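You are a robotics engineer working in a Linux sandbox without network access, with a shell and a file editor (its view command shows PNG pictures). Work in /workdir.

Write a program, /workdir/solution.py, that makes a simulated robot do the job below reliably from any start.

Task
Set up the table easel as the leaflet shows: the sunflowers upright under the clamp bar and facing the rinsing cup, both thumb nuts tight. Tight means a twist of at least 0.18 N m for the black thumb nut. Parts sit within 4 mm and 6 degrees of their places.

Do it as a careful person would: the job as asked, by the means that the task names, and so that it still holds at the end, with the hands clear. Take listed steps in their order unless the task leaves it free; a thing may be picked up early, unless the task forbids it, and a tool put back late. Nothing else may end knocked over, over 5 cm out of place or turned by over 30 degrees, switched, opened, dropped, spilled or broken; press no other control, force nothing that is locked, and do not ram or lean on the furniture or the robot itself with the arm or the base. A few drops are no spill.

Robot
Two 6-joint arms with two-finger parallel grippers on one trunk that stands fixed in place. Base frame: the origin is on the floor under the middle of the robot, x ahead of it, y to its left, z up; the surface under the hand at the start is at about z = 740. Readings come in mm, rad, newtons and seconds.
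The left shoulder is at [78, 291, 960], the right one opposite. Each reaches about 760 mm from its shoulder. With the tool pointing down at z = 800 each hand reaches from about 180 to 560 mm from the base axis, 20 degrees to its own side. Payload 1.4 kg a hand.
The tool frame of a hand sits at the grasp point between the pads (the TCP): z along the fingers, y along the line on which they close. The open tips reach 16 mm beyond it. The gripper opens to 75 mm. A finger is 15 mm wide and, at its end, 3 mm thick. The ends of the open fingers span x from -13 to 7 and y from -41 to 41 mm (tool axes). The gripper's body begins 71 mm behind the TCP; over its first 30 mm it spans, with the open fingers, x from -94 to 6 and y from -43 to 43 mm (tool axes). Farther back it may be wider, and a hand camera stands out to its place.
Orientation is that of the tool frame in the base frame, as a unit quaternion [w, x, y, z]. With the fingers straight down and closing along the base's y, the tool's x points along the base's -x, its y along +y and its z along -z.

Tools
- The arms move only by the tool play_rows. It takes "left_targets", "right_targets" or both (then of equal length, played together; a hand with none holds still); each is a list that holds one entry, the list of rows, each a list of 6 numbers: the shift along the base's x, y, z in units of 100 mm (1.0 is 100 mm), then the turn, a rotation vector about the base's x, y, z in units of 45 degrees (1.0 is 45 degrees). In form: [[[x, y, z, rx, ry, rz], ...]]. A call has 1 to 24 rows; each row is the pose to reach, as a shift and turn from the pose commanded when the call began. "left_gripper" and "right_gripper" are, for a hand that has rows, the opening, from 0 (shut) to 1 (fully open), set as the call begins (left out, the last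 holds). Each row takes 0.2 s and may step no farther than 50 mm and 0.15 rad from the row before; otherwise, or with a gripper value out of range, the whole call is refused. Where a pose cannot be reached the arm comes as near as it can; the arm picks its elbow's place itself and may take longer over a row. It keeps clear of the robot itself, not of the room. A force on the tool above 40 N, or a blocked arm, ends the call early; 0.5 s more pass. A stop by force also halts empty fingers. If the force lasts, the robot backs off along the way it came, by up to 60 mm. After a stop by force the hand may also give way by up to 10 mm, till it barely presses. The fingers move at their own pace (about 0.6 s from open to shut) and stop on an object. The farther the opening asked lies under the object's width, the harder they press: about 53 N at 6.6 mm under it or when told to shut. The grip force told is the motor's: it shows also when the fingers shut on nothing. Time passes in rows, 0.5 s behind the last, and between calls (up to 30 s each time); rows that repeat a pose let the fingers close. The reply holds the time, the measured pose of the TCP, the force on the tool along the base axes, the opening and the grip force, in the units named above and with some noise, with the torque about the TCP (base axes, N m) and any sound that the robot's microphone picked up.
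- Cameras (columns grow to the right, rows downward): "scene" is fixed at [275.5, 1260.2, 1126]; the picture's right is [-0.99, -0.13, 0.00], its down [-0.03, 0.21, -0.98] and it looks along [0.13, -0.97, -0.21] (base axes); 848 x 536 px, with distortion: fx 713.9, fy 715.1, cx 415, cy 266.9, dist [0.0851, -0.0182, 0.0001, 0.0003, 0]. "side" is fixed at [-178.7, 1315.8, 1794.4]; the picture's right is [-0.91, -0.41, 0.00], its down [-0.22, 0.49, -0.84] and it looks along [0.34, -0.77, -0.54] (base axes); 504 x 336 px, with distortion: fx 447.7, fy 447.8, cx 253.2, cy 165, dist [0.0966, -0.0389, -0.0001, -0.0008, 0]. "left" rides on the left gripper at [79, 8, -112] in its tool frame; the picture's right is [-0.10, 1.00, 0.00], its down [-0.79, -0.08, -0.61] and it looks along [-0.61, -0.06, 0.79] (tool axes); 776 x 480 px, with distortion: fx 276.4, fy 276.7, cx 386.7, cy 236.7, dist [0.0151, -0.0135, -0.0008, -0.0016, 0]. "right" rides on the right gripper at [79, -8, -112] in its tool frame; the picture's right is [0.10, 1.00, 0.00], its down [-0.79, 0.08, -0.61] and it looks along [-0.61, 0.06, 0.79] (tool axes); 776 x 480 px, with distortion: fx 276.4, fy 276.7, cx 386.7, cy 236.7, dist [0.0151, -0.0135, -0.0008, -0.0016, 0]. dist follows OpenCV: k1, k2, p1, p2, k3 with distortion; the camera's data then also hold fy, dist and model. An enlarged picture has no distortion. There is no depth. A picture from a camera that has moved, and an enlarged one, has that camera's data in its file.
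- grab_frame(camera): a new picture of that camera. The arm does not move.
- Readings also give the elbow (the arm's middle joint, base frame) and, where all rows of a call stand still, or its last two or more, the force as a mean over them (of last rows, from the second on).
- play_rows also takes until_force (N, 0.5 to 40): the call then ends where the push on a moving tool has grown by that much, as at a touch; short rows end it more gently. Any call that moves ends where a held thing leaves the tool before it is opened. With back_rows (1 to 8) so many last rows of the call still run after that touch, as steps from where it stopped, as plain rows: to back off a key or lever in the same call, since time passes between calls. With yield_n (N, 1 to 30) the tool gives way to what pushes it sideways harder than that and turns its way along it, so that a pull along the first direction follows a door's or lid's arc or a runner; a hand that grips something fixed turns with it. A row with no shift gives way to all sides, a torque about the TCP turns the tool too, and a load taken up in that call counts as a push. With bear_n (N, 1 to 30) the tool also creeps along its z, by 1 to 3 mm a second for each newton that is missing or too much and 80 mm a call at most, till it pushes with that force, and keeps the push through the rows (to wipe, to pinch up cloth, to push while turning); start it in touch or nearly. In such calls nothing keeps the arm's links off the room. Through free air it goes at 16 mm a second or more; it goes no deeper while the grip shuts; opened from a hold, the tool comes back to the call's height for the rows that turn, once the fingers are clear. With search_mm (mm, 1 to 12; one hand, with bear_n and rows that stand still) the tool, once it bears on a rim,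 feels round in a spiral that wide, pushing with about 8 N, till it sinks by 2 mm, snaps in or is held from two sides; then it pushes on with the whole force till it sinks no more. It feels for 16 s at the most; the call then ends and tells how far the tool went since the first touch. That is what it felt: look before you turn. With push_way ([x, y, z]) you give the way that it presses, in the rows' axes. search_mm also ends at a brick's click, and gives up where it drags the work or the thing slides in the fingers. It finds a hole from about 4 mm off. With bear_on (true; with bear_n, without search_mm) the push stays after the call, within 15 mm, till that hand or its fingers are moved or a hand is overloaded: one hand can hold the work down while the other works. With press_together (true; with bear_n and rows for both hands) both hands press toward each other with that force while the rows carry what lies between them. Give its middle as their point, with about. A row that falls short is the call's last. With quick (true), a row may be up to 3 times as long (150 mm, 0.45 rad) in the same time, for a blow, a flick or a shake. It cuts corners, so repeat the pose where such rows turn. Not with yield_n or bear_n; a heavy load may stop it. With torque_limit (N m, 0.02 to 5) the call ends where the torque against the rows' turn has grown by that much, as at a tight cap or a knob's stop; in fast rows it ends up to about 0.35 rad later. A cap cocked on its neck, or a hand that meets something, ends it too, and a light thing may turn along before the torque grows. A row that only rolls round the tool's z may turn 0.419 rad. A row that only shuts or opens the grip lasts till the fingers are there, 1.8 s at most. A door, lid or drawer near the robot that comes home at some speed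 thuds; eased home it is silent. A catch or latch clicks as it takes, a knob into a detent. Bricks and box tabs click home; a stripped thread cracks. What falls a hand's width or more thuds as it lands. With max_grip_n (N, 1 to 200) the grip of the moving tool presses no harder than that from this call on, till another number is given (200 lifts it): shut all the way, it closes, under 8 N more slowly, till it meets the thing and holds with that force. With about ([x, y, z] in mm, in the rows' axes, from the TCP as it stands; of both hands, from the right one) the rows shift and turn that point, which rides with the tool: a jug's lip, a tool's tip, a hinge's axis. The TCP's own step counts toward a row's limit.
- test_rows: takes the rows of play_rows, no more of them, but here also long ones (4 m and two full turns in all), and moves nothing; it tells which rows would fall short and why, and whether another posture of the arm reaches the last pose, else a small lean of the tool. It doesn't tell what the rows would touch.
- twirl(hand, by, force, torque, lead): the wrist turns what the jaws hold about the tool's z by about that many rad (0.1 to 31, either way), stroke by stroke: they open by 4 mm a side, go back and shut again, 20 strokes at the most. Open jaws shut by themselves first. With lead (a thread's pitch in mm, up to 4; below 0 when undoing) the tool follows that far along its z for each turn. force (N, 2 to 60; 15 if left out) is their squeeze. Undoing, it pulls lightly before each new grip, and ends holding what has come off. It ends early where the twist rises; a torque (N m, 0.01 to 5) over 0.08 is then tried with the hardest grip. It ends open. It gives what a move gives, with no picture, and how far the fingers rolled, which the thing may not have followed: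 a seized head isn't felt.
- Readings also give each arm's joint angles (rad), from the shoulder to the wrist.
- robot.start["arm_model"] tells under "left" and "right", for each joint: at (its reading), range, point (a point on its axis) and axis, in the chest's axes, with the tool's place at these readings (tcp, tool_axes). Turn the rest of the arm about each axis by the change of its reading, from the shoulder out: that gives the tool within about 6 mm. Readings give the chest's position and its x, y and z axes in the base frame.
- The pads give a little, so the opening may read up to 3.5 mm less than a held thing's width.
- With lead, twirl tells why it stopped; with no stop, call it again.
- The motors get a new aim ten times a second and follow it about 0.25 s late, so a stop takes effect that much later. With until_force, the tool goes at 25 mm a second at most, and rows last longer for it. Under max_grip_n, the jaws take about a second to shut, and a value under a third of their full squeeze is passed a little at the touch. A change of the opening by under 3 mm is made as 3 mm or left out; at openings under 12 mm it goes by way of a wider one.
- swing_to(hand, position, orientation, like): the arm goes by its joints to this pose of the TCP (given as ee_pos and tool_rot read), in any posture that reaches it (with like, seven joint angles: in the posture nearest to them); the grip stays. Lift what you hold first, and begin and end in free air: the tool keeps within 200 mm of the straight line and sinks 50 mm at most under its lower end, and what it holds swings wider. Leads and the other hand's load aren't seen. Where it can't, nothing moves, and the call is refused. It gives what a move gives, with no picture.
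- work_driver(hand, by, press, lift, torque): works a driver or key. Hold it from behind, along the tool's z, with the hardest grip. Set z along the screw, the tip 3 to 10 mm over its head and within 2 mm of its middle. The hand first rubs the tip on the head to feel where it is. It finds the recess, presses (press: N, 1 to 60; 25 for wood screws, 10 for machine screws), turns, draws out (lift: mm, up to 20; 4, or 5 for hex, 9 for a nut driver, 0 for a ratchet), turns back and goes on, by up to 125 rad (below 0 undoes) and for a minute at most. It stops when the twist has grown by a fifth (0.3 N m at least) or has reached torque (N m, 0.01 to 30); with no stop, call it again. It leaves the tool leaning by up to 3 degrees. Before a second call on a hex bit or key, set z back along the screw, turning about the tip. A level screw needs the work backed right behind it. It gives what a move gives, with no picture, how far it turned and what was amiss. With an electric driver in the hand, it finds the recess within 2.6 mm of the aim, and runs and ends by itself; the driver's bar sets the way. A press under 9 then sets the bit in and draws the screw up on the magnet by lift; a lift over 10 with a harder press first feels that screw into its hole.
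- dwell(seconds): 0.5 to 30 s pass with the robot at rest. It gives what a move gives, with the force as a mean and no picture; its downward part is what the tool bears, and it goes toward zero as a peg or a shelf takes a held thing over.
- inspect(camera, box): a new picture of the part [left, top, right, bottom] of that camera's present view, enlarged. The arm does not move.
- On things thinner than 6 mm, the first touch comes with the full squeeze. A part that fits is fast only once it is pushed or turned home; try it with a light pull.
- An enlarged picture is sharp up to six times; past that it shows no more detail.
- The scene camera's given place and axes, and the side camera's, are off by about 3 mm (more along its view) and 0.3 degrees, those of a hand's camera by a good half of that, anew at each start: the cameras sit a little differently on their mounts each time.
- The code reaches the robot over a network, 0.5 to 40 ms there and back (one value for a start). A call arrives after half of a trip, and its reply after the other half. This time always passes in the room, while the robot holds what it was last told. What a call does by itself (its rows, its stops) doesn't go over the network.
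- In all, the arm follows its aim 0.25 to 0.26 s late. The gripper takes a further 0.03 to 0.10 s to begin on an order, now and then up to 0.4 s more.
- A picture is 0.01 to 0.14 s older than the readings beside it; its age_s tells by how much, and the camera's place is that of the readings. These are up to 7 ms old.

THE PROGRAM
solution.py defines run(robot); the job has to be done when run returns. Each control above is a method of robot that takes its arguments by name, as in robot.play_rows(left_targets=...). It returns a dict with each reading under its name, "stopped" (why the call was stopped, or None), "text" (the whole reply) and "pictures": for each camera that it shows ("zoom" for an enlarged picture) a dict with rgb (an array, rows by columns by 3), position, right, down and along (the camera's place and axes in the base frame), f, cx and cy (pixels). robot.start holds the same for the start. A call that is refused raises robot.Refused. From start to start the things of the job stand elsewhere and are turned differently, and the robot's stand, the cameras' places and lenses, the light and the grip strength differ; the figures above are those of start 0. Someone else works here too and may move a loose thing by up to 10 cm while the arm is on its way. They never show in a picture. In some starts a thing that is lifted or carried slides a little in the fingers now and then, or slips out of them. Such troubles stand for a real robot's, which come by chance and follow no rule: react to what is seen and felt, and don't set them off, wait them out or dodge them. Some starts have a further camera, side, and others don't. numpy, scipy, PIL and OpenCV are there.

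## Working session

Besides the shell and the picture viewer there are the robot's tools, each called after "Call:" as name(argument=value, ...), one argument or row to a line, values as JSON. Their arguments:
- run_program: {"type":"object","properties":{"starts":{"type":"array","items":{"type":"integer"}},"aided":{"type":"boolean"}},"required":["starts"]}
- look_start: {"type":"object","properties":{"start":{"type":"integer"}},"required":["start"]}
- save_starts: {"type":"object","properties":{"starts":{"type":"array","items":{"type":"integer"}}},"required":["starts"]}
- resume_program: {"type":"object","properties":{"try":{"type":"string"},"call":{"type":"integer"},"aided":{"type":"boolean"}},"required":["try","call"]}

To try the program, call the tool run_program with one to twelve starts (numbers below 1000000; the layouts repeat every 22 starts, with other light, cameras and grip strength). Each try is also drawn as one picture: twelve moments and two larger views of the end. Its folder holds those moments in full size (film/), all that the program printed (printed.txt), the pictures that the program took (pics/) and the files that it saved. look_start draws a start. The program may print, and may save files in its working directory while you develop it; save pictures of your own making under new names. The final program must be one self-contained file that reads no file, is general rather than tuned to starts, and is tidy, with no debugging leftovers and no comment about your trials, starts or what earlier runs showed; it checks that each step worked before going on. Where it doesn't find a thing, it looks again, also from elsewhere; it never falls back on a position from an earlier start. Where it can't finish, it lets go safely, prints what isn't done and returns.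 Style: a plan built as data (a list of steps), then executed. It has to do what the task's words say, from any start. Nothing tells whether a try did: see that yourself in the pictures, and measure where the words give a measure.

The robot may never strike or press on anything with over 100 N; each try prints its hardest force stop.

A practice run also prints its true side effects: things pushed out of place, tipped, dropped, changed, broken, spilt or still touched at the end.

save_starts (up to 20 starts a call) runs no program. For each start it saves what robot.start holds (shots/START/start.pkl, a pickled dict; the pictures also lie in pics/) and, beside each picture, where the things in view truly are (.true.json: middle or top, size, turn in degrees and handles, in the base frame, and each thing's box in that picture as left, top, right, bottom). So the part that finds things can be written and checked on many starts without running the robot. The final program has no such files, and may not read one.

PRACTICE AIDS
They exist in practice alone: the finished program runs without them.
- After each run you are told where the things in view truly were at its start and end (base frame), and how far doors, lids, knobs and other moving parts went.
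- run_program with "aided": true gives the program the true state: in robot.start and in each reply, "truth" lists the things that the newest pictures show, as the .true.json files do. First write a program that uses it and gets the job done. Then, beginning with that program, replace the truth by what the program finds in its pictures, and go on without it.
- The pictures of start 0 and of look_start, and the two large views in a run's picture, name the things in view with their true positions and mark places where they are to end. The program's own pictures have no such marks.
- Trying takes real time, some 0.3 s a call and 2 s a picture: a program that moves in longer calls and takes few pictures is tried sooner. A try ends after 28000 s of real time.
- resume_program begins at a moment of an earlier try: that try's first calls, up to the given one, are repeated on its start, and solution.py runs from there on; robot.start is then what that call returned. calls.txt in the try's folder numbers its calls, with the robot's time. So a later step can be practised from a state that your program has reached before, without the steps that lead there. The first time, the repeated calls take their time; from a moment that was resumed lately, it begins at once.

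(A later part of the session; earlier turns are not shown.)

```bash
cd /workdir && cat src/d_world.py src/e_space.py
```

```text
# ---------------------------------------------------------------- what is known of the scene

PIVOT = np.array([400.0, 0.0, 850.0])
PLAY = np.array([0.12, 0.05, 0.02, 0.03, 0.10, 0.06]) * DEG
WOBBLE = np.array([0.07, 0.07, 0.07, 0.16, 0.13, 0.09]) * DEG
# An arm's errors: joint offsets, their slopes, passing errors, base shift and tilt, camera shift and tilt.
OFFSET, SLOPE, PASSING, BASE, MOUNT = (slice(6 * k, 6 * k + 6) for k in range(5))
ARM_DOUBT = np.r_[np.array([1.2, 0.8, 0.8, 2.0, 2.0, 2.0]) * DEG, np.array([0.2, 0.3, 0.2, 0.3, 0.45, 0.15]) * DEG, WOBBLE,
                  6.0, 6.0, 5.0, 0.4 * DEG, 0.7 * DEG, 1e-5, 1.5, 1.5, 2.2, np.full(3, 0.2 * DEG)]
CAMERA_DOUBT = np.r_[3.0, 3.0, 5.0, np.full(3, 0.3 * DEG)]
PARTS = dict(foot="foot", post1="post", post2="post", ledge="ledge", canvas="canvas", block="block", clamp="clamp",
             head="head", nut1="nut", nut2="nut", cup="cup", leaflet="leaflet")


def doubt(shift, turn):
    """Standard deviations of a pose: millimetres along and degrees about three axes."""
    return np.r_[np.ones(3) * shift, np.ones(3) * turn * DEG]


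def carry(T, point=(0, 0, 0)):
    """Maps a small shift and turn in a frame's own axes, about a point of it, to one about PIVOT in base axes."""
    R = T[:3, :3]
    return np.block([[R, skew(apply(T, point) - PIVOT) @ R], [np.zeros((3, 3)), R]])


def nudge(T, x, point=(0, 0, 0)):
    R, point = rot(x[3:]), np.asarray(point, float)
    return T @ pose(x[:3] + point - R @ point, R)


class Part:
    def __init__(self, name, kind, first):
        self.name, self.kind, self.shape = name, kind, SHAPES[kind]
        self.at = slice(first, first + 6)
        self.parent = self.local = None
        self.fitted = False

    @property
    def known(self):
        return self.local is not None


class World:
    """A Kalman filter over the arms' errors, the cameras' errors and the poses of the parts."""

    def __init__(self, start):
        self.arm = {"left": 0, "right": 30}
        self.fixed = {"scene": slice(60, 66), "side": slice(66, 72)}
        self.parts = {name: Part(name, kind, 72 + 6 * k) for k, (name, kind) in enumerate(PARTS.items())}
        self.x = np.zeros(72 + 6 * len(PARTS))
        self.P = np.diag(np.r_[ARM_DOUBT, ARM_DOUBT, CAMERA_DOUBT, CAMERA_DOUBT, np.ones(6 * len(PARTS))] ** 2)
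        self.lens = {name: View(picture) for name, picture in start["pictures"].items()}
        self.q, self.play, self.mount, self.opening = {}, {}, {}, {}
        self.flex = {hand: np.zeros(6) for hand in SIDE}
        for hand in SIDE:
            self.errors(hand)[OFFSET][1], self.errors(hand)[BASE][4] = 0.6 * DEG, -0.8 * DEG
            self.q[hand], self.play[hand] = joints_of(hand, start["arm_model"][hand]["at"]), np.zeros(6)
            self.mount[hand] = inv(forward(hand, self.q[hand])) @ self.lens[hand].given
            self.opening[hand] = start[hand + "_width"]

    def errors(self, hand):
        return self.x[self.arm[hand]:self.arm[hand] + 30]

    def present(self):
        return [part for part in self.parts.values() if part.known]

    def held(self, hand):
        return next((part for part in self.parts.values() if part.parent == hand), None)

    def carrier(self, part):
        """The hand that carries a part, by itself or by what it sits on; None if it stands on the table."""
        return self.carrier(part.parent) if isinstance(part.parent, Part) else part.parent

    # The arms

    @staticmethod
    def bends(q):
        bend = q - (0.0, 0.4, 1.5, 1.0, 0.0, 0.0)
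        bend[..., 3] = np.tanh(3 * (math.pi - q[..., 1:4].sum(-1)) - 1.0)
        return bend

    def twist(self, hand, q):
        e = self.errors(hand)
        return e[OFFSET] + e[SLOPE] * self.bends(q) + e[PASSING] + self.play[hand] + self.flex[hand]

    def base(self, hand):
        return nudge(np.eye(4), self.errors(hand)[BASE], arm_base(hand))

    def tool(self, hand, q=None):
        """The tool's true pose at these joint readings."""
        q = self.q[hand] if q is None else q
        return self.base(hand) @ forward(hand, q + self.twist(hand, q))

    def joints(self, hand, T):
        """The joint readings at which the tool truly has this pose."""
        q = inverse(hand, inv(self.base(hand)) @ T)
        return q - self.twist(hand, q - self.twist(hand, q))

    def balls(self, hand, q=None, palm=True):
        """Centres and radii of balls that cover an arm."""
        q = self.q[hand] if q is None else q
        points, axes, T = chain(hand, q + self.twist(hand, q))
        centres, radii = arm_balls(points, axes)
        if palm:
            centres, radii = np.vstack([centres, apply(T, PALM_BALLS[:, :3])]), np.r_[radii, PALM_BALLS[:, 3]]
        return apply(self.base(hand), centres), radii

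    def moved(self, hand, q):
        step = q - self.q[hand]
        self.q[hand] = q
        self.play[hand] = np.clip(self.play[hand] - step, -PLAY, PLAY)
        kept = np.exp(-np.maximum(np.abs(step) - 0.0012, 0) / 0.06 - max(np.linalg.norm(step) - 0.003, 0) / 0.3)
        i = np.arange(6) + self.arm[hand] + PASSING.start
        self.x[i] *= kept
        self.P[i] *= kept[:, None]
        self.P[:, i] *= kept
        self.P[i, i] += WOBBLE ** 2 * (1 - kept ** 2)

    def flexed(self, hand, flex):
        """The links bend under a push by this much more than the joints read."""
        i = np.arange(6) + self.arm[hand] + PASSING.start
        self.P[i, i] += np.minimum(0.4 * np.abs(flex - self.flex[hand]), WOBBLE) ** 2
        self.flex[hand] = flex

    # Frames: a hand's name, a part, or None for the room

    def place(self, frame):
        if frame is None:
            return np.eye(4)
        return self.tool(frame) if isinstance(frame, str) else self.place(frame.parent) @ frame.local

    def sensitivity(self, frame):
        if isinstance(frame, Part):
            J = self.sensitivity(frame.parent)
            J[:, frame.at] = carry(self.place(frame), frame.shape.middle)
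            return J
        J = np.zeros((6, len(self.x)))
        if frame is not None:
            q, base = self.q[frame], self.base(frame)
            points, axes, _ = chain(frame, q + self.twist(frame, q))
            axes = axes @ base[:3, :3].T
            joints = np.vstack([np.cross(axes, PIVOT - apply(base, points)).T, axes.T])
            J[:, self.arm[frame]:self.arm[frame] + 24] = np.hstack(
                [joints, joints * self.bends(q), joints, carry(base, arm_base(frame))])
        return J

    def camera(self, name):
        if name in SIDE:
            return nudge(self.tool(name) @ self.mount[name], self.errors(name)[MOUNT])
        return nudge(self.lens[name].given, self.x[self.fixed[name]])

    def camera_sensitivity(self, name):
        J = self.sensitivity(name if name in SIDE else None)
        at = slice(self.arm[name] + MOUNT.start, self.arm[name] + MOUNT.stop) if name in SIDE else self.fixed[name]
        J[:, at] = carry(self.camera(name))
        return J

    def spread(self, a, b, point):
        """The covariance of frame a's pose against frame b's, about a point, in base axes."""
        J = np.linalg.solve(carry(pose(point)), self.sensitivity(a) - self.sensitivity(b))
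        return J @ self.P @ J.T

    # Changing what is known

    def put(self, part, parent, local, sigma):
        part.parent, part.local = parent, local
        self.P[part.at] = self.P[:, part.at] = 0.0
        self.loosen(part, sigma)

    def loosen(self, part, sigma, about=None):
        A = np.eye(6)
        if about is not None:
            A[:3, 3:] = skew(np.asarray(about) - part.shape.middle)
        self.P[part.at, part.at] += A @ np.diag(np.square(sigma)) @ A.T

    def attach(self, part, parent):
        T = self.place(part)
        A = np.eye(len(self.x))
        A[part.at] += np.linalg.solve(carry(T, part.shape.middle), self.sensitivity(part.parent) - self.sensitivity(parent))
        self.P = A @ self.P @ A.T
        part.parent, part.local = parent, inv(self.place(parent)) @ T

    def learn(self, J, information, pull):
        PJ = self.P @ J.T
        gain = PJ @ np.linalg.inv(np.eye(len(J)) + information @ J @ PJ)
        dx = gain @ pull
        self.P -= gain @ information @ PJ.T
        self.P = (self.P + self.P.T) / 2
        self.x[:72] += dx[:72]
        for part in self.present():
            part.local = nudge(part.local, dx[part.at], part.shape.middle)

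    def assume(self, part, frame, local, sigma, about=None):
        """Take in that a part has this pose in a frame, to within sigma in its own axes."""
        about = part.shape.middle if about is None else np.asarray(about, float)
        T, wanted = self.place(part), self.place(frame) @ local
        J = np.linalg.solve(carry(T, about), self.sensitivity(part) - self.sensitivity(frame))
        error = np.r_[apply(inv(T) @ wanted, about) - about, rotvec(T[:3, :3].T @ wanted[:3, :3])]
        self.learn(J, np.diag(sigma ** -2.0), error / sigma ** 2)

    # Pictures

    def arm_bodies(self, hand, q=None, margin=6.0, opening=None):
        q = self.q[hand] if q is None else q
        T, half = self.tool(hand, q), (self.opening[hand] if opening is None else opening) / 2
        bodies = [(FINGERS[s], T @ pose((0, s * half, 0)), margin / 3) for s in (-1, 1)]
        bodies += [(solid, T, margin) for solid in PALM]
        return bodies + [(BALL, pose(c), r) for c, r in zip(*self.balls(hand, q, palm=False))]

    def screens(self, camera):
        """Everything that may stand in a camera's way."""
        bodies = [(solid, self.place(part), -0.6) for part in self.present() for solid in part.shape.solids]
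        for hand in SIDE:
            arm = self.arm_bodies(hand)
            bodies += arm[:4] + arm[6:] if hand == camera else arm
        return bodies + [(CHEST, np.eye(4), 5.0)]

    def fit(self, view, camera, part, bodies=None):
        T = self.place(part)
        J = np.linalg.solve(carry(pose(apply(T, part.shape.middle))),
                            self.sensitivity(part) - self.camera_sensitivity(camera))
        return J, align(view, self.camera(camera), part.shape, T, J @ self.P @ J.T, bodies or self.screens(camera))

    def see(self, view, camera, parts=None):
        """Refine the parts from a picture; tells for each that should show whether it did."""
        result, bodies = {}, self.screens(camera)
        for part in parts or sorted(self.present(), key=lambda p: (p.shape.paint == "any", -p.shape.radius)):
            J, fit = self.fit(view, camera, part, bodies)
            if fit is None:
                continue
            result[part.name] = fit
            if fit.found > 0.6:
                floor = np.diag(doubt(0.08, 0.04) ** 2)
                soften = np.linalg.inv(np.eye(6) + fit.information @ floor) * (0.3 if part.kind in ("leaflet", "canvas") else 1)
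                self.learn(J, soften @ fit.information, soften @ fit.pull)
                if np.abs(fit.error[:3]).max() > 1.0:
                    bodies = self.screens(camera)
        return result
# ---------------------------------------------------------------- room to move

CRUISE = 22.0
JOINT_COST = np.array([1.6, 1.4, 1.2, 0.9, 0.9, 0.7])


class Space:
    """What one arm, with this opening and this load, has to keep clear of.

    `load` is a list of (shape, pose in the tool's frame); `scene` maps parts to their poses.
    """

    def __init__(self, world, hand, opening, load=(), scene=None, alone=False, upright=False, trunk=True):
        self.world, self.hand, self.load, self.upright = world, hand, list(load), upright
        if scene is None:
            scene = {part: world.place(part) for part in world.present() if world.carrier(part) != hand}
        skin = hand_skin(opening)
        self.own = len(skin)
        self.points = np.vstack([skin] + [apply(local, shape.skin) for shape, local in load])
        self.spare = np.zeros(len(self.points))
        self.spare[:self.own] = np.clip(-0.07 * skin[:, 2], 0.0, 7.0)
        self.centre = (self.points.min(0) + self.points.max(0)) / 2
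        self.radius = np.linalg.norm(self.points - self.centre, axis=1).max() + 40.0
        self.bodies = [(solid, inv(T), 8.0 if part.kind == "leaflet" else 0.0)
                       for part, T in scene.items() for solid in part.shape.solids]
        self.bodies += [(solid, np.eye(4), 5.0) for solid in TRUNK + SURROUNDINGS if trunk]
        self.other = None if alone else world.balls(OTHER[hand])

    def hand_clearance(self, T):
        """The least gap (mm, 40 at most) between the hand or its load and the things around, for an array of poses."""
        P, centre = apply(T, self.points), apply(T, self.centre[None])[:, 0]
        gaps = np.minimum((P[..., 2] - self.spare).min(1) - TABLE, 40.0)
        for solid, back, extra in self.bodies:
            near = solid.distance(apply(back, centre)) < self.radius
            if near.any():
                distances = solid.distance(apply(back, P[near])) - self.spare - extra
                gaps[near] = np.minimum(gaps[near], distances.min(1))
        return gaps

    def clearance(self, q):
        """The same for the whole arm, for an array of postures."""
        T = self.world.tool(self.hand, q)
        P = apply(T, self.points)
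        balls, radii = self.world.balls(self.hand, q, palm=False)
        gaps = np.minimum(self.hand_clearance(T), (balls[..., 2] - radii).min(1) - 8.0 - TABLE)
        for solid, back, extra in self.bodies:
            gaps = np.minimum(gaps, (solid.distance(apply(back, balls[:, 3:])) - radii[3:]).min(1) - 6.0 - extra)
        gaps = np.minimum(gaps, self.gap_to_balls(P[:, :self.own:3], balls[:, :5], radii[:5]) + 5.0)
        if self.load:
            gaps = np.minimum(gaps, self.gap_to_balls(P[:, self.own::2], balls[:, :12], radii[:12]))
        if self.other is not None:
            centres, sizes = self.other
            gaps = np.minimum(gaps, self.gap_to_balls(P[:, ::2], centres[None], sizes) - 8.0)
            apart = np.linalg.norm(balls[:, :, None] - centres, axis=-1) - radii[:, None] - sizes
            gaps = np.minimum(gaps, apart.min((1, 2)) - 8.0)
        if self.upright:
            gaps[(T @ self.load[0][1])[:, 2, 2] < math.cos(14 * DEG)] = -1.0
        return gaps

    @staticmethod
    def gap_to_balls(P, centres, radii):
        squares = (P * P).sum(-1)[..., None] - 2 * P @ centres.swapaxes(1, 2) + (centres * centres).sum(-1)[:, None]
        return (np.sqrt(np.maximum(squares.min(1), 0.0)) - radii).min(1)

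    def route(self, start, goal):
        """Postures that lead from start to goal by free straight stretches in joint space, or None."""
        ends = np.array([start, goal])
        tight = np.minimum(self.clearance(ends), CRUISE) - 2.0

        def free(a, b):
            q = np.linspace(a, b, int(np.linalg.norm((b - a) * JOINT_COST) / 0.07) + 3)
            away = np.linalg.norm((q[:, None] - ends) * JOINT_COST, axis=-1)
            need = np.minimum((tight + 35.0 * away).min(1), CRUISE - 2.0)
            return all((self.clearance(q[k::3]) >= need[k::3]).all() for k in range(3))

        if free(start, goal):
            return [start, goal]
        rng = np.random.default_rng(0)
        for count in (60, 300):
            nodes = np.vstack([ends, self.waypoints(ends, count, rng)])
            cost = np.linalg.norm((nodes[:, None] - nodes) * JOINT_COST, axis=-1) + 0.25
            cost[0, 1] = cost[1, 0] = 0.0
            checked = set()
            for _ in range(count):
                before = dijkstra(cost, indices=0, return_predecessors=True)[1]
                if before[1] < 0:
                    break
                way = [1]
                for _ in nodes:
                    way += [before[way[-1]]] if way[-1] else []
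                for a, b in zip(way, way[1:]):
                    if (a, b) not in checked and not free(nodes[a], nodes[b]):
                        cost[a, b] = cost[b, a] = 0.0
                        break
                    checked.add((a, b))
                else:
                    return list(nodes[way[::-1]])
        return None

    def waypoints(self, ends, count, rng):
        A, B = forward(self.hand, ends)
        poses = [shifted(T, d) for T in (A, B) for h in (0, 50, 110, 180)
                 for d in (h * EZ + 1e-3, h * EZ - 90 * unit((T[:3, 3] - arm_base(self.hand)) * (1, 1, 0) + 1e-6),
                           h * EZ - 70 * T[:3, 2])]
        q = [inverse(self.hand, np.array(poses))]
        s = rng.random((count, 1))
        middle = ends[0] + s * (ends[1] - ends[0])
        if not self.upright:
            q.append(middle + rng.normal(0, 0.55, (count, 6)) * rng.random((count, 1)) + (0, -0.3, 0, 0, 0, 0))
        poses = [pose(between(A, B, t)[:3, 3] + rng.normal((-30, 0, 70), 70), between(A, B, rng.random())[:3, :3])
                 for t in s[:, 0]]
        q = np.vstack(q + [inverse(self.hand, np.array(poses))])
        q = q[slack(q) > 0.03]
        gaps = np.concatenate([self.clearance(part) for part in np.array_split(q, len(q) // 40 + 1)]) if len(q) else q[:, 0]
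        return q[gaps >= CRUISE]
```

```bash
cd /workdir && cat src/f_rig.py src/g_grasps.py
```

```text
# ---------------------------------------------------------------- moving and looking

ROW_SHIFT, ROW_TURN, ROWS = 49.0, 0.147, 24
FRICTION = np.array([0.2, 0.75, 0.65, 0.55, 0.5, 0.4]) * DEG
FLEX = 0.08
STIFFNESS = np.array([70.0, 70.0, 60.0, 18.0, 22.0, 14.0]) * 1000


class Setback(Exception):
    """Something did not work out."""


class Drive:
    """Keeps, for one arm, the commanded pose and how far each joint trails its command."""

    def __init__(self, hand, q):
        self.hand, self.aim = hand, forward(hand, q)
        self.way, self.wanted = np.zeros(6), q
        self.lead = np.column_stack([np.zeros(6), FRICTION])
        self.spread = np.array([np.diag([0.5 * DEG, 0.2 * DEG]) ** 2] * 6)

    def command(self, path, way):
        """The commanded poses that drag the joints along a path, and the ways in which they last move."""
        commands, last = [], path[0].copy()
        way = way.copy()
        for q in path[1:]:
            moving = np.abs(q - last) > 0.02 * DEG
            way[moving], last[moving] = np.sign(q - last)[moving], q[moving]
            commands.append(q + self.lead[:, 0] + way * self.lead[:, 1])
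        return forward(self.hand, np.array(commands)), way

    def learn(self, before, q):
        trail, travel = inverse(self.hand, self.aim) - q, min(np.linalg.norm(q - before), 1.0)
        for k in np.flatnonzero(self.way):
            self.spread[k] += np.diag([0.3 * DEG, 0.1 * DEG]) ** 2 * (travel + 0.03)
            h = np.array([1.0, self.way[k]])
            gain = self.spread[k] @ h / (h @ self.spread[k] @ h + (0.18 * DEG) ** 2)
            self.lead[k] += gain * (trail[k] - h @ self.lead[k])
            self.spread[k] -= np.outer(gain, h @ self.spread[k])
        self.lead[:, 1] = np.clip(self.lead[:, 1], 0.5 * FRICTION, 2.0 * FRICTION)

    def reset(self, q):
        """After a stop the command is only known to lie near the arm."""
        self.aim, self.way = forward(self.hand, q), np.zeros(6)
        self.lead[:, 0] = 0.0
        self.spread[:, 0, 0] += (0.7 * DEG) ** 2


class Rig:
    def __init__(self, robot, world):
        self.robot, self.world, self.reply = robot, world, robot.start
        self.drives = {hand: Drive(hand, world.q[hand]) for hand in SIDE}

    def read(self, reply):
        self.reply = reply
        for hand in SIDE:
            q = joints_of(hand, reply[hand + "_joint angles"])
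            points, axes, T = chain(hand, q)
            J = np.cross(axes, T[:3, 3] - points).T
            self.world.moved(hand, q + J.T @ np.linalg.solve(J @ J.T + 4000 * np.eye(3), reply[hand + "_ee_pos"] - T[:3, 3]))
            self.world.opening[hand] = reply[hand + "_width"]
        return reply.get("stopped")

    def play(self, hand, poses, opening=None, **options):
        """Send commanded poses as rows; tells why the robot stopped early, if it did."""
        drive, steps = self.drives[hand], []
        for A, B in zip([drive.aim, *poses], poses):
            d, r = gap(A, B)
            n = int(max(np.linalg.norm(d) / ROW_SHIFT, np.linalg.norm(r) / ROW_TURN)) + 1
            steps += [between(A, B, k / n) for k in range(1, n + 1)]
        self.world.flexed(hand, np.zeros(6))
        if opening is not None:
            options[hand + "_gripper"] = float(np.clip(opening / 75.0, 0.0, 1.0))
        for first in range(0, len(steps), ROWS):
            rows = [np.r_[d / 100, r / (45 * DEG)].tolist() for d, r in (gap(drive.aim, T) for T in steps[first:first + ROWS])]
            stopped = self.read(self.robot.play_rows(**{hand + "_targets": [rows]}, **options))
            drive.aim = steps[first:first + ROWS][-1]
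            if stopped or "bear_n" in options:
                drive.reset(self.world.q[hand])
                return stopped
        return None

    def follow(self, hand, postures, pace=1.0, **options):
        """Move through the postures, at a share of the top speed and gently at both ends."""
        drive, before = self.drives[hand], self.world.q[hand]
        corners = [before, *postures]
        fine = np.vstack([before] + [np.linspace(a, b, int(np.abs(b - a).max() / 0.02) + 2)[1:]
                                     for a, b in zip(corners, corners[1:])])
        T = forward(hand, fine)
        turns = np.arccos(np.clip(((T[1:, :3, :3] * T[:-1, :3, :3]).sum((1, 2)) - 1) / 2, -1, 1))
        shifts = np.linalg.norm(np.diff(T[:, :3, 3], axis=0), axis=1)
        length = np.r_[0.0, np.cumsum(np.maximum(shifts / 42.0, turns / 0.125) + 1e-9)] / pace
        count = int(length[-1] + 1.9) if length[-1] > 0.3 else 1
        speeds = np.minimum(np.minimum(np.arange(count) + 1.0, count - np.arange(count) - 0.4) / 2, 1.0)
        times = np.r_[0.0, np.cumsum(speeds)] / speeds.sum() * length[-1]
        path = np.column_stack([np.interp(times, length, column) for column in fine.T])
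        poses, drive.way = drive.command(path, drive.way)
        stopped = self.play(hand, poses, **options)
        if not stopped:
            drive.learn(before, self.world.q[hand])
        return stopped

    def slide(self, hand, *targets, pace=0.6, **options):
        """Move the tool on straight lines through true poses."""
        poses = []
        for A, B in zip([self.world.tool(hand), *targets], targets):
            d, r = gap(A, B)
            n = int(max(np.linalg.norm(d) / 12.0, np.linalg.norm(r) / 0.06)) + 1
            poses += [between(A, B, k / n) for k in range(1, n + 1)]
        return self.follow(hand, self.world.joints(hand, np.array(poses)), pace, **options)

    def settle(self, hand, T, point, shift=0.4, turn=0.4, tries=5):
        """Bring the tool to a pose so that a point fixed to it is within `shift` mm sideways; tells how far off it is."""
        for attempt in range(tries + 1):
            now = self.world.tool(hand)
            miss = apply(now @ inv(T), point) - point
            off = max(np.linalg.norm(miss * (1, 1, 0.4)), np.linalg.norm(gap(now, T)[1]) / DEG * shift / turn)
            if off < shift or attempt == tries or self.slide(hand, T, pace=0.3):
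                return off

    def bear(self, hand, poses, point, force, **options):
        """Move through true poses in touch with something, pushing at a point with a force besides."""
        drive, q = self.drives[hand], self.world.q[hand]
        points, axes, _ = chain(hand, q)
        strain = np.cross(axes, point - points) @ force / STIFFNESS
        path = np.vstack([q, self.world.joints(hand, np.array(poses)) + strain])
        commands, drive.way = drive.command(path, drive.way)
        stopped = self.play(hand, commands, **options)
        self.world.flexed(hand, FLEX * (self.world.q[hand] - path[-1]))
        return stopped

    def grip(self, hand, opening, rows=1, **options):
        return self.play(hand, [self.drives[hand].aim] * rows, opening, **options)

    def picture(self, camera, box=None):
        if box is None:
            picture = self.robot.grab_frame(camera=camera)["pictures"][camera]
        else:
            picture = self.robot.inspect(camera=camera, box=box)["pictures"]["zoom"]
        return View(picture)

    def look(self, camera, points=None, parts=None):
        """Take a picture, enlarged around the points if any are given, and learn from it."""
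        box = None if points is None else self.world.lens[camera].box(apply(inv(self.world.camera(camera)), points))
        if points is not None and box is None:
            return {}
        return self.world.see(self.picture(camera, box), camera, parts)
# ---------------------------------------------------------------- grasps and seats

PAD = np.array([-1.0, 0.0, 8.0])
Grasps = namedtuple("Grasps", "poses widths worth")
Seat = namedtuple("Seat", "pose entry")


def turns_of(count):
    return np.array([pose(R=rot(EZ * 2 * math.pi * k / count)) for k in range(count)])


SYMMETRY = {kind: turns_of(dict(post=2, head=2, cup=24, nut=24).get(kind, 1)) for kind in SHAPES}


def grasp_pose(point, closing, down, lean):
    along = rot(closing * lean) @ down
    return pose(point, np.column_stack([np.cross(closing, along), closing, along])) @ pose(-PAD)


def build_grasps(kind):
    """Tool poses in a part's frame, as an array [grasp, symmetry], with their widths and how good they are."""
    found = []

    def add(point, closing, down, leans, width, worth, lift=True, sides=(1, -1)):
        for lean in np.array(leans) * DEG:
            rise = -down * 8.0 * (abs(math.cos(lean)) + abs(math.sin(lean))) * lift
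            for side in sides:
                found.append((grasp_pose(point + rise, side * closing, down, side * lean), width, worth - 0.3 * lean ** 2))

    leans = (-52, -46, -38, -28, -15, 0, 15, 28, 38, 46, 52)
    if kind == "post":
        for z in (45, 80, 105, 135, 170, 205):
            add(np.array([0, -4.5, z]), EX, EY, (-30, -20, -10, 0, 10, 20, 35, 48), 26 if z < SHOULDER else 18, -abs(z - 90) / 200)
    elif kind in ("cup", "nut"):
        width, floor = (48, 24.0) if kind == "cup" else (28, 3.0)
        add(floor * EZ, EY, -EZ, leans, width, 0.0, sides=(1,))
    elif kind == "canvas":
        for x in (-78, -30, -15, 0, 15, 30, 78):
            add(np.array([x, 0, 112.0]), EY, -EZ, leans, 15, -abs(x) / 200, lift=False)
        for x, z in ((81, 115), (81, 85), (-81, 115), (-81, 85)):
            add(np.array([x, 0.0, z]), EY, -EZ, np.sign(x) * np.array([62, 72, 82, 92, 102]), 15, -0.1, lift=False)
    else:
        middle, width, floor, spots, arm = dict(foot=(0, 44, 21, (0, 30, 60, 95), 90), ledge=(-11, 50, 4, (0, 30, 86, 96), 250),
                                                clamp=(-12, 52, 3, (0, 25, 50, 70), 200), head=(0, 24, 2.5, (0, 30, 72), 200))[kind]
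        for x in sorted({sign * spot for spot in spots for sign in (1, -1)}):
            add(np.array([x, middle, floor]), EY, -EZ, leans, width, -abs(x) / arm, sides=(1,) if kind == "head" else (1, -1))
    poses, widths, worth = (np.array(column) for column in zip(*found))
    return Grasps(SYMMETRY[kind] @ poses[:, None], widths, worth)


GRASPS = {kind: build_grasps(kind) for kind in ("foot", "post", "ledge", "canvas", "clamp", "head", "nut", "cup")}


def build_seats():
    """Where each part belongs in the foot's frame, and from how high above it goes straight down."""
    base = BEAM_TOP - MORTISE
    canvas = base + SHOULDER + 26 - LEDGE_GROOVE
    rows = dict(post1=(-POST_X, 0, base, BEAM_TOP), post2=(POST_X, 0, base, BEAM_TOP),
                ledge=(0, 0, base + SHOULDER, base + STUD_TOP), canvas=(0, GROOVE_Y, canvas, canvas + LEDGE_GROOVE),
                clamp=(0, 0, canvas + 130 - CLAMP_GROOVE, base + STUD_TOP), head=(0, 0, base + POST_TOP, base + STUD_TOP),
                nut1=(-POST_X, 0, base + POST_TOP + 14, base + STUD_TOP), nut2=(POST_X, 0, base + POST_TOP + 14, base + STUD_TOP),
                cup=(0, RECESS_Y, PLATE_TOP - RECESS, PLATE_TOP))
    return {name: Seat(pose((x, y, z)), top - z) for name, (x, y, z, top) in rows.items()}


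SEATS = build_seats()
```

```bash
cd /workdir && for f in exp/aid.py exp/dev.py exp/x5.py exp/watchdog.py build.py off.py mock.py t3.py t4.py lay.py; do echo "#### $f"; cat $f; done
```

```text
#### exp/aid.py
KIND={'easel foot':'foot','easel upright':'post','easel ledge':'ledge','dark clamp bar':'clamp','easel head bar':'head','sunflower canvas':'canvas','canvas block':'block','rinsing cup':'cup','black thumb nut':'nut','leaflet':'leaflet'}
def truth_pose(t):
    k=KIND[t['name']]; R=rot(EZ*t['yaw']*DEG)
    if t['tilt']>45: R=R@rot(-EX*math.pi/2)
    T=pose(np.array(t['centre'])-R@SHAPES[k].middle,R)
    T[2,3]=TABLE+(7 if k=='post' else 6 if k=='canvas' else 0)
    return k,T
def aid_init(w,things,sig=2.0):
    seen=set()
    for t in things:
        key=(t['name'],tuple(t['centre']))
        if t['name'] not in KIND or key in seen: continue
        seen.add(key); k,T=truth_pose(t)
        p=[p for p in w.parts.values() if p.kind==k and not p.known]
        if p: w.put(p[0],None,T,doubt([sig,.05,sig],[.02,1,.02]) if k=='post' else doubt([sig,sig,.05],[.02,.02,1]) if k!='canvas' else doubt([sig,sig,.3],[2,.1,1]))
    if not w.parts['block'].known: w.put(w.parts['block'],None,shifted(w.parts['canvas'].local,-6*EZ),doubt([sig,sig,.05],[.02,.02,1]))
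def overlay(w,view,camera,parts=None):
    im=view.rgb[:,:,::-1].copy(); B=w.screens(camera); C=w.camera(camera)
    for p in parts or w.present():
        E=Edges(view,C,p.shape,w.place(p),B)
        if not len(E): continue
        pl,wo=E.nearest(4); ok=(wo[:,4]>0)&(np.abs(pl[:,4])<3*E.noise)
        for uv,o in zip(E.uv,ok): cv2.circle(im,tuple((uv*16).astype(int)),14,(0,255,0) if o else (0,0,255),-1,cv2.LINE_AA,4)
    return im
#### exp/dev.py
import pickle, time
np.set_printoptions(precision=2, suppress=True, linewidth=170)
class Spy:
    def __init__(s, robot, n=0):
        s._r, s.start, s.n, s.truth, s.last = robot, robot.start, n, {}, None
    def __getattr__(s, k):
        f = getattr(s._r, k)
        if not callable(f) or k == 'Refused': return f
        def call(**kw):
            r = f(**kw); s.n += 1; s.last = r
            if r.get('truth'): s.truth = r['truth']
            if r.get('stopped'): print(f'  [{s.n}] {k} stopped:', r['stopped'])
            return r
        return call
def save_state(rig, name, extra=None):
    w = rig.world
    d = dict(x=w.x, P=w.P, q=w.q, play=w.play, mount=w.mount, opening=w.opening, n=rig.robot.n, extra=extra,
             lens={k: {a: b for a, b in v.__dict__.items() if a not in ('rgb', 'smooth')} for k, v in w.lens.items()},
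             parts={k: {**{a: b for a, b in p.__dict__.items() if a not in ('shape', 'parent')}, 'parent': ('P', p.parent.name) if isinstance(p.parent, Part) else p.parent} for k, p in w.parts.items()},
             drives={h: dict(d.__dict__) for h, d in rig.drives.items()}, wextra={k: v for k, v in w.__dict__.items() if k in ('table',)})
    pickle.dump(d, open(name + '.pkl', 'wb')); print(f'## saved {name} at call {rig.robot.n}')
def load_state(robot, path):
    d = pickle.load(open(path, 'rb'))
    w = World(pickle.load(open('/workdir/shots/0/start.pkl', 'rb')))
    for k in ('x', 'P', 'q', 'play', 'mount', 'opening'): setattr(w, k, d[k])
    w.__dict__.update(d.get('wextra', {}))
    w.lens = {}
    for k, v in d['lens'].items():
        w.lens[k] = View.__new__(View); w.lens[k].__dict__.update(v)
    for k, v in d['parts'].items():
        w.parts[k].__dict__.update(v)
        if isinstance(v['parent'], tuple): w.parts[k].parent = w.parts[v['parent'][1]]
    rig = Rig(Spy(robot, d['n']), w)
    for h, v in d['drives'].items(): rig.drives[h].__dict__.update(v)
    return rig, d['extra']
def shot(rig, cam, points, name, parts=None, learn=True):
    w = rig.world
    box = None if points is None else w.lens[cam].box(apply(inv(w.camera(cam)), np.array(points, float)))
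    if points is not None and box is None: print('  not in view', cam, name); return
    v = rig.picture(cam, box); r = w.see(v, cam, parts) if learn else {}
    cv2.imwrite(f'o_{name}.png', overlay(w, v, cam)); cv2.imwrite(f'r_{name}.png', v.rgb[:, :, ::-1])
    print('  shot', name, cam, {k: round(f.found, 2) for k, f in r.items()})
    return r
def cube(c, r): return np.array(c) + r * np.vstack([np.eye(3), -np.eye(3)])
def rel(w, a, b, point=(0, 0, 0)):
    T = inv(w.place(b)) @ w.place(a); s = np.sqrt(np.diag(w.spread(a, b, apply(w.place(a), point))))
    return f'{apply(T, point)} rot {rotvec(T[:3, :3]) / DEG} sd {s[:3]} {s[3:] / DEG}'
def feel(rig, h):
    r = rig.reply; return f"F {np.array(r[h + '_contact_force'])} M {np.array(r[h + '_ft_torque'])} w {r[h + '_width']} g {r[h + '_grasp_force']} t {r['time']}"
def goto(rig, h, T, **kw):
    w = rig.world; p = w.held(h); t = time.time()
    sp = Space(w, h, w.opening[h], [(p.shape, p.local)] if p else [])
    q = w.joints(h, T)
    assert slack(q) > 0, (h, q / DEG)
    way = sp.route(w.q[h], q)
    print(f'  route {h} {None if way is None else len(way)} {time.time() - t:.2f}s clear {sp.clearance(np.array([w.q[h], q]))}')
    assert way is not None
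    return rig.follow(h, way[1:], **kw)
def aimcam(w, h, eye, target):
    best = None
    for a in np.arange(0, 2 * math.pi, 0.1):
        z = unit(np.array(target, float) - eye); x = unit(np.cross(z, EZ)); R = np.column_stack([x, np.cross(z, x), z]) @ rot(EZ * a) @ rot(-EX * 0.35)
        T = pose(eye, R) @ inv(w.mount[h]); q = w.joints(h, T); s = min(slack(q), 0.3) - 0.02 * abs(wrap(a))
        if best is None or s > best[0]: best = (s, T)
    return best[1]
_load_state = load_state
def load_state(robot, path):
    rig, extra = _load_state(robot, path)
    if type(robot).__name__ == 'Mock': robot.adopt(rig)
    return rig, extra
#### exp/x5.py
def run(robot):
    rig, name = load_state(robot, '/workdir/runs/010_start5/over.pkl'); w = rig.world; robot = rig.robot
    P = w.parts; post, foot = P[name], P['foot']; h = 'left'; S = -1
    def goal(z, d=(0, 0)):
        return w.place(foot) @ pose((S * POST_X + d[0], d[1], BEAM_TOP + z)) @ inv(post.local)
    def at(): return (inv(w.place(foot)) @ w.place(post))[:3, 3] - (S * POST_X, 0, BEAM_TOP)
    def brief():
        T = inv(w.place(foot)) @ w.place(post); r = rig.reply
        return f"{at()} {rotvec(T[:3, :3]) / DEG} F {np.array(r[h + '_contact_force'])}"
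    def looks():
        hole = apply(w.place(foot), (S * POST_X, 0, BEAM_TOP)); A = w.place(foot); B = post.local
        w.loosen(foot, doubt([1, 1, .05], [.05, .05, .5])); w.loosen(post, doubt(.5, 1), (0, 0, 95))
        f = [rig.look(cam, cube(hole + (0, 0, 25), 65), [foot, post]) for cam in ('right', 'scene')]
        d, r = gap(A, w.place(foot)); e, s = gap(B, post.local)
        return f'{brief()} foot {np.linalg.norm(d):.1f}/{np.linalg.norm(r) / DEG:.1f} slip {np.linalg.norm(s) / DEG:.1f} {min(x.found for g in f for x in g.values()):.2f}'
    for trial, d in enumerate([(0, 0), (1.5, 0), (0, 1.5), (-2.5, -2.5), (0, 0)]):
        hole = apply(w.place(foot), (S * POST_X, 0, BEAM_TOP))
        if trial:
            for z in (-29, -22, -15, -8, 0, 8):
                if at()[2] < z: rig.bear(h, [goal(z)] * 2, hole, np.zeros(3))
            rig.slide(h, goal(12, d), pace=0.4); looks(); rig.slide(h, goal(4, d), pace=0.1)
            rig.settle(h, goal(2, d), hole, 0.7, 0.8, 4)
        print(trial, d, 'start', brief()); force = 0.0
        for k in range(18 if trial in (0, 4) else 7):
            z = at()[2]; step = 2.5 if z > -4 else 5
            dd = np.array(d if z > -3.5 else (0, 0), float)
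            if force == 0: poses = [goal(z - step / 2, dd), goal(z - step, dd)]
            else:
                poses = [turned(goal(z - step, dd + 3.0 * np.array([math.cos(a), math.sin(a)])), EZ * 1.5 * DEG * math.sin(1.5 * a), hole) for a in np.arange(8) * math.pi / 4 * (-1) ** k] + [goal(z - step, dd)]
            rig.bear(h, poses, hole, -force * EZ)
            print(f'   {force:.1f}', brief())
            force = min(force + 1.0, 4) if z - at()[2] < 0.3 * step else 0
            if at()[2] < -35 or (trial not in (0, 4) and at()[2] < -7): break
        print('   seen', looks())
    rig.bear(h, [goal(at()[2])] * 2, hole, np.zeros(3))
    rig.grip(h, 40); w.attach(post, foot); print(looks())
    save_state(rig, 'in', name)
    print([t for t in robot.truth if t['name'] in ('easel upright', 'easel foot')][:2])
#### exp/watchdog.py
import os as _os, signal as _signal, threading as _threading, faulthandler as _fh, sys as _sys
_run_inner = run
def run(robot):
    def _boom(*a):
        raise SystemExit('WATCHDOG')
    def _kill():
        print('WATCHDOG kill', flush=True); _fh.dump_traceback(file=_sys.__stderr__); _os._exit(3)
    try:
        _signal.signal(_signal.SIGALRM, _boom); _signal.alarm(LIMIT_S)
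    except ValueError:
        pass
    _t = _threading.Timer(LIMIT_S + 20, _kill); _t.daemon = True; _t.start()
    try:
        _run_inner(robot)
    finally:
        _t.cancel()
        try: _signal.alarm(0)
        except ValueError: pass
#### build.py
import sys, glob
def build(parts, limit, out='/workdir/solution.py'):
    txt=''
    for p in parts:
        txt+=open(p).read().rstrip('\n')+'\n\n\n'
    if limit: txt+=f'LIMIT_S = {limit}\n'+open('/workdir/exp/watchdog.py').read()
    open(out,'w').write(txt.rstrip('\n')+'\n')
    compile(txt,out,'exec')
if __name__=='__main__':
    build(sys.argv[2:], int(sys.argv[1]))
#### off.py
import pickle, sys, time, glob, json
for f in sorted(glob.glob('/workdir/src/*.py')): exec(compile(open(f).read(),f,'exec'))
np.set_printoptions(precision=2,suppress=True,linewidth=170)
exec(open('/workdir/exp/aid.py').read())
from mont import mont
#### mock.py
import pickle, json, glob, time, os, sys
import solution as S, numpy as np
from scipy.spatial.transform import Rotation
class Mock:
    Refused=type('Refused',(Exception,),{})
    def __init__(s,n):
        s.start=pickle.load(open(f'/workdir/shots/{n}/start.pkl','rb'))
        th={}
        for f in glob.glob(f'/workdir/shots/{n}/pics/*.true.json'):
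            for t in json.load(open(f))['things']: th[(t['name'],tuple(t['centre']))]=t
        s.start['truth']=list(th.values()); s.n=0; s.rows=0; s.r=dict(s.start,**{'left_mean force':[0,0,0],'right_mean force':[0,0,0]},time=0,stopped=None,pictures={},text='')
        s.T={h:S.forward(h,S.joints_of(h,s.start[h+'_joint angles'])) for h in S.SIDE}
    def play_rows(s,**k):
        s.n+=1
        for h in S.SIDE:
            if h+'_targets' in k:
                rows=np.array(k[h+'_targets'][0]); s.rows+=len(rows); assert len(rows)<=24
                r=rows[-1]; T=s.T[h]; s.T[h]=T=S.pose(T[:3,3]+100*r[:3],S.rot(r[3:]*np.pi/4)@T[:3,:3]); q=S.inverse(h,T); sg=S.SIDE[h]
                s.r[h+'_joint angles']=[-sg*q[0],q[1],0,q[2],q[3],sg*q[4]+np.pi/2,sg*q[5]]; s.r[h+'_ee_pos']=list(T[:3,3])
                if h+'_gripper' in k: s.r[h+'_width']=75*k[h+'_gripper']
        return dict(s.r)
    def adopt(s,rig):
        for h in S.SIDE:
            s.T[h]=rig.drives[h].aim; s.play_rows(**{h+'_targets':[[[0]*6]],h+'_gripper':rig.world.opening[h]/75})
    def dwell(s,**k): return dict(s.r)
    def pic(s,c): p=dict(s.start['pictures'][c]); p['rgb']=p['rgb']*0; return p
    def grab_frame(s,camera): s.n+=1; return dict(pictures={camera:s.pic(camera)})
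    def inspect(s,camera,box): s.n+=1; return dict(pictures={'zoom':s.pic(camera)})
if __name__=='__main__':
    os.chdir('/tmp')
    for n in map(int,sys.argv[1:]):
        m=Mock(n); t=time.time(); S.run(m); print(n,m.n,m.rows,time.time()-t)
#### t3.py
exec(open('/workdir/off.py').read())
def world(n):
    st=pickle.load(open(f'shots/{n}/start.pkl','rb')); w=World(st); th=[]
    for f in glob.glob(f'shots/{n}/pics/*.true.json'): th+=json.load(open(f))['things']
    aid_init(w,th); return w
def pick_ok(w,part,hand,ignore=()):
    G=GRASPS[part.kind]; T=(w.place(part)@G.poses).reshape(-1,4,4)
    q=w.joints(hand,T); s=np.minimum(slack(q),slack(w.joints(hand,shifted(T,25*EZ)))); ok=s>0.02
    sp=Space(w,hand,min(G.widths.max()+14,75),scene={p:w.place(p) for p in w.present() if p.name not in ignore},alone=True)
    c=np.full(len(T),-9.); 
    if ok.any(): c[ok]=sp.clearance(q[ok])
    return np.where(ok&(c>1),s,-1).reshape(G.poses.shape[:2])
if __name__=='__main__':
  for n in range(20):
    w=world(n); t=time.time(); out=[]; gone=[]
    for name in ['foot']+list(SEATS):
        p=w.parts[name]; r=[]
        for h in SIDE:
            s=pick_ok(w,p,h,gone).max(1); r.append((s>0).sum())
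        gone.append(name)
        out.append(f'{name[:3]} {r[0]}/{r[1]}'+('!!!' if not sum(r) else ''))
    print(n,' '.join(out),f'{time.time()-t:.1f}s')
#### t4.py
exec(open('/workdir/t3.py').read().split("if __name__")[0])
for n in range(20):
    w=world(n); p=w.parts['canvas']; G=GRASPS['canvas']; out=[]
    P=G.poses[:,0]; pad=apply(P,PAD[None])[:,0]
    sp=Space(w,'right',45,scene={o:w.place(o) for o in w.present() if o.name in('block','leaflet')},alone=True)
    for tilt in (0,6,12,18,24,30,36):
        R=pose(R=rot(EX*tilt*DEG))
        T=w.place(p)@np.array([pose(c)@R@pose(-c)@g for c,g in zip(pad,P)])
        q=w.joints('right',T); ok=(slack(q)>0.02)&(slack(w.joints('right',shifted(T,20*EZ)))>0.01)
        if ok.any(): ok[ok]=sp.clearance(q[ok])>2
        mid=ok&(abs(pad[:,0])<40)
        out.append(f'{tilt}:{ok.sum()}/{mid.sum()}')
    print(n,w.place(p)[:2,3],round(yaw_of(w.place(p))/DEG),' '.join(out))
#### lay.py
import pickle, json, glob, numpy as np
for s in range(20):
    st = pickle.load(open(f'shots/{s}/start.pkl','rb'))
    th = {}
    for f in glob.glob(f'shots/{s}/pics/*.true.json'):
        for t in json.load(open(f))['things']:
            th[(t['name'],tuple(t['centre']))]=t
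    print('---',s, st['left_ee_pos'], st['right_ee_pos'], st['chest position'], {k:np.round(v['position']).tolist() for k,v in st['pictures'].items() if k in('scene','side')})
    for k,t in sorted(th.items()):
        print('   ',t['name'],t['centre'],t['size'],t['yaw'],t['tilt'])
```

View /workdir/start0/pics/000_scene.png

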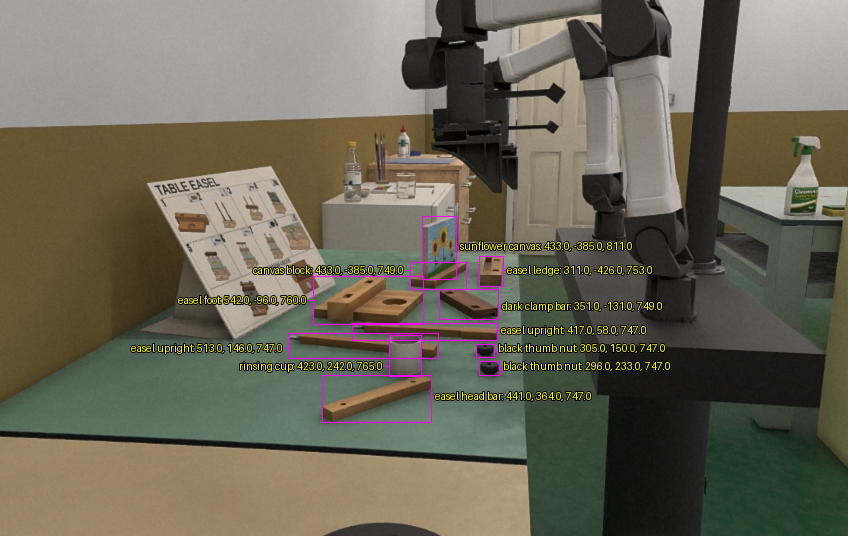

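```bash
cd /workdir && ls shots/5 shots/5/pics runs runs/015_start5; cat shots/5/pics/*scene*.true.json | head -c 3000
```

```text
runs:
002_start0
003_start11
004_start0
005_start0
005_start16
005_start5
006_start0
006_start16
006_start5
007_start5
008_start5
009_start5
009_start6
010_start5
011_start5
012_start5
013_start5
014_start5
015_start5

runs/015_start5:
calls.txt
film
film.png
in.pkl
pics
printed.txt
solution.py

shots/5:
pics
start.pkl

shots/5/pics:
000_left.json
000_left.png
000_left.true.json
000_right.json
000_right.png
000_right.true.json
000_scene.json
000_scene.png
000_scene.true.json
000_side.json
000_side.png
000_side.true.json
{"time_s": 0.0, "things": [{"name": "easel foot", "centre": [441.0, -90.0, 760.0], "size": [220.0, 170.0, 40.0], "yaw": 174.0, "tilt": 0, "foot_top_z": [740.0, 780.0], "box": [360, 213, 506, 284]}, {"name": "easel upright", "centre": [433.0, 66.0, 747.0], "size": [26.0, 14.0, 259.0], "yaw": -102.0, "tilt": 90, "foot_top_z": [740.0, 754.0], "box": [334, 273, 501, 324]}, {"name": "easel upright", "centre": [511.0, 156.0, 747.0], "size": [26.0, 14.0, 259.0], "yaw": -83.0, "tilt": 90, "foot_top_z": [740.0, 754.0], "box": [243, 305, 435, 334]}, {"name": "easel ledge", "centre": [312.0, -341.0, 753.0], "size": [216.0, 50.0, 26.0], "yaw": 86.0, "tilt": 0, "foot_top_z": [740.0, 766.0], "box": [503, 179, 551, 231]}, {"name": "sunflower canvas", "centre": [583.0, -333.0, 811.0], "size": [180.0, 15.0, 130.0], "yaw": -113.0, "tilt": 0, "foot_top_z": [746.0, 876.0], "box": [357, 125, 422, 204]}, {"name": "dark clamp bar", "centre": [433.0, -291.0, 749.0], "size": [164.0, 52.0, 18.0], "yaw": 118.0, "tilt": 0, "foot_top_z": [740.0, 758.0], "box": [437, 189, 488, 228]}, {"name": "easel head bar", "centre": [416.0, 250.0, 747.0], "size": [170.0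, 24.0, 14.0], "yaw": 19.0, "tilt": 0, "foot_top_z": [740.0, 754.0], "box": [309, 354, 458, 381]}, {"name": "rinsing cup", "centre": [566.0, 329.0, 765.0], "size": [48.0, 48.0, 50.0], "yaw": 174.0, "tilt": 0, "foot_top_z": [740.0, 790.0], "box": [206, 342, 256, 406]}, {"name": "black thumb nut", "centre": [317.0, 393.0, 747.0], "size": [28.0, 28.0, 14.0], "yaw": 122.0, "tilt": 0, "foot_top_z": [740.0, 754.0], "box": [425, 452, 455, 480]}, {"name": "black thumb nut", "centre": [283.0, 308.0, 747.0], "size": [28.0, 28.0, 14.0], "yaw": 92.0, "tilt": 0, "foot_top_z": [740.0, 754.0], "box": [477, 403, 505, 428]}]}
```

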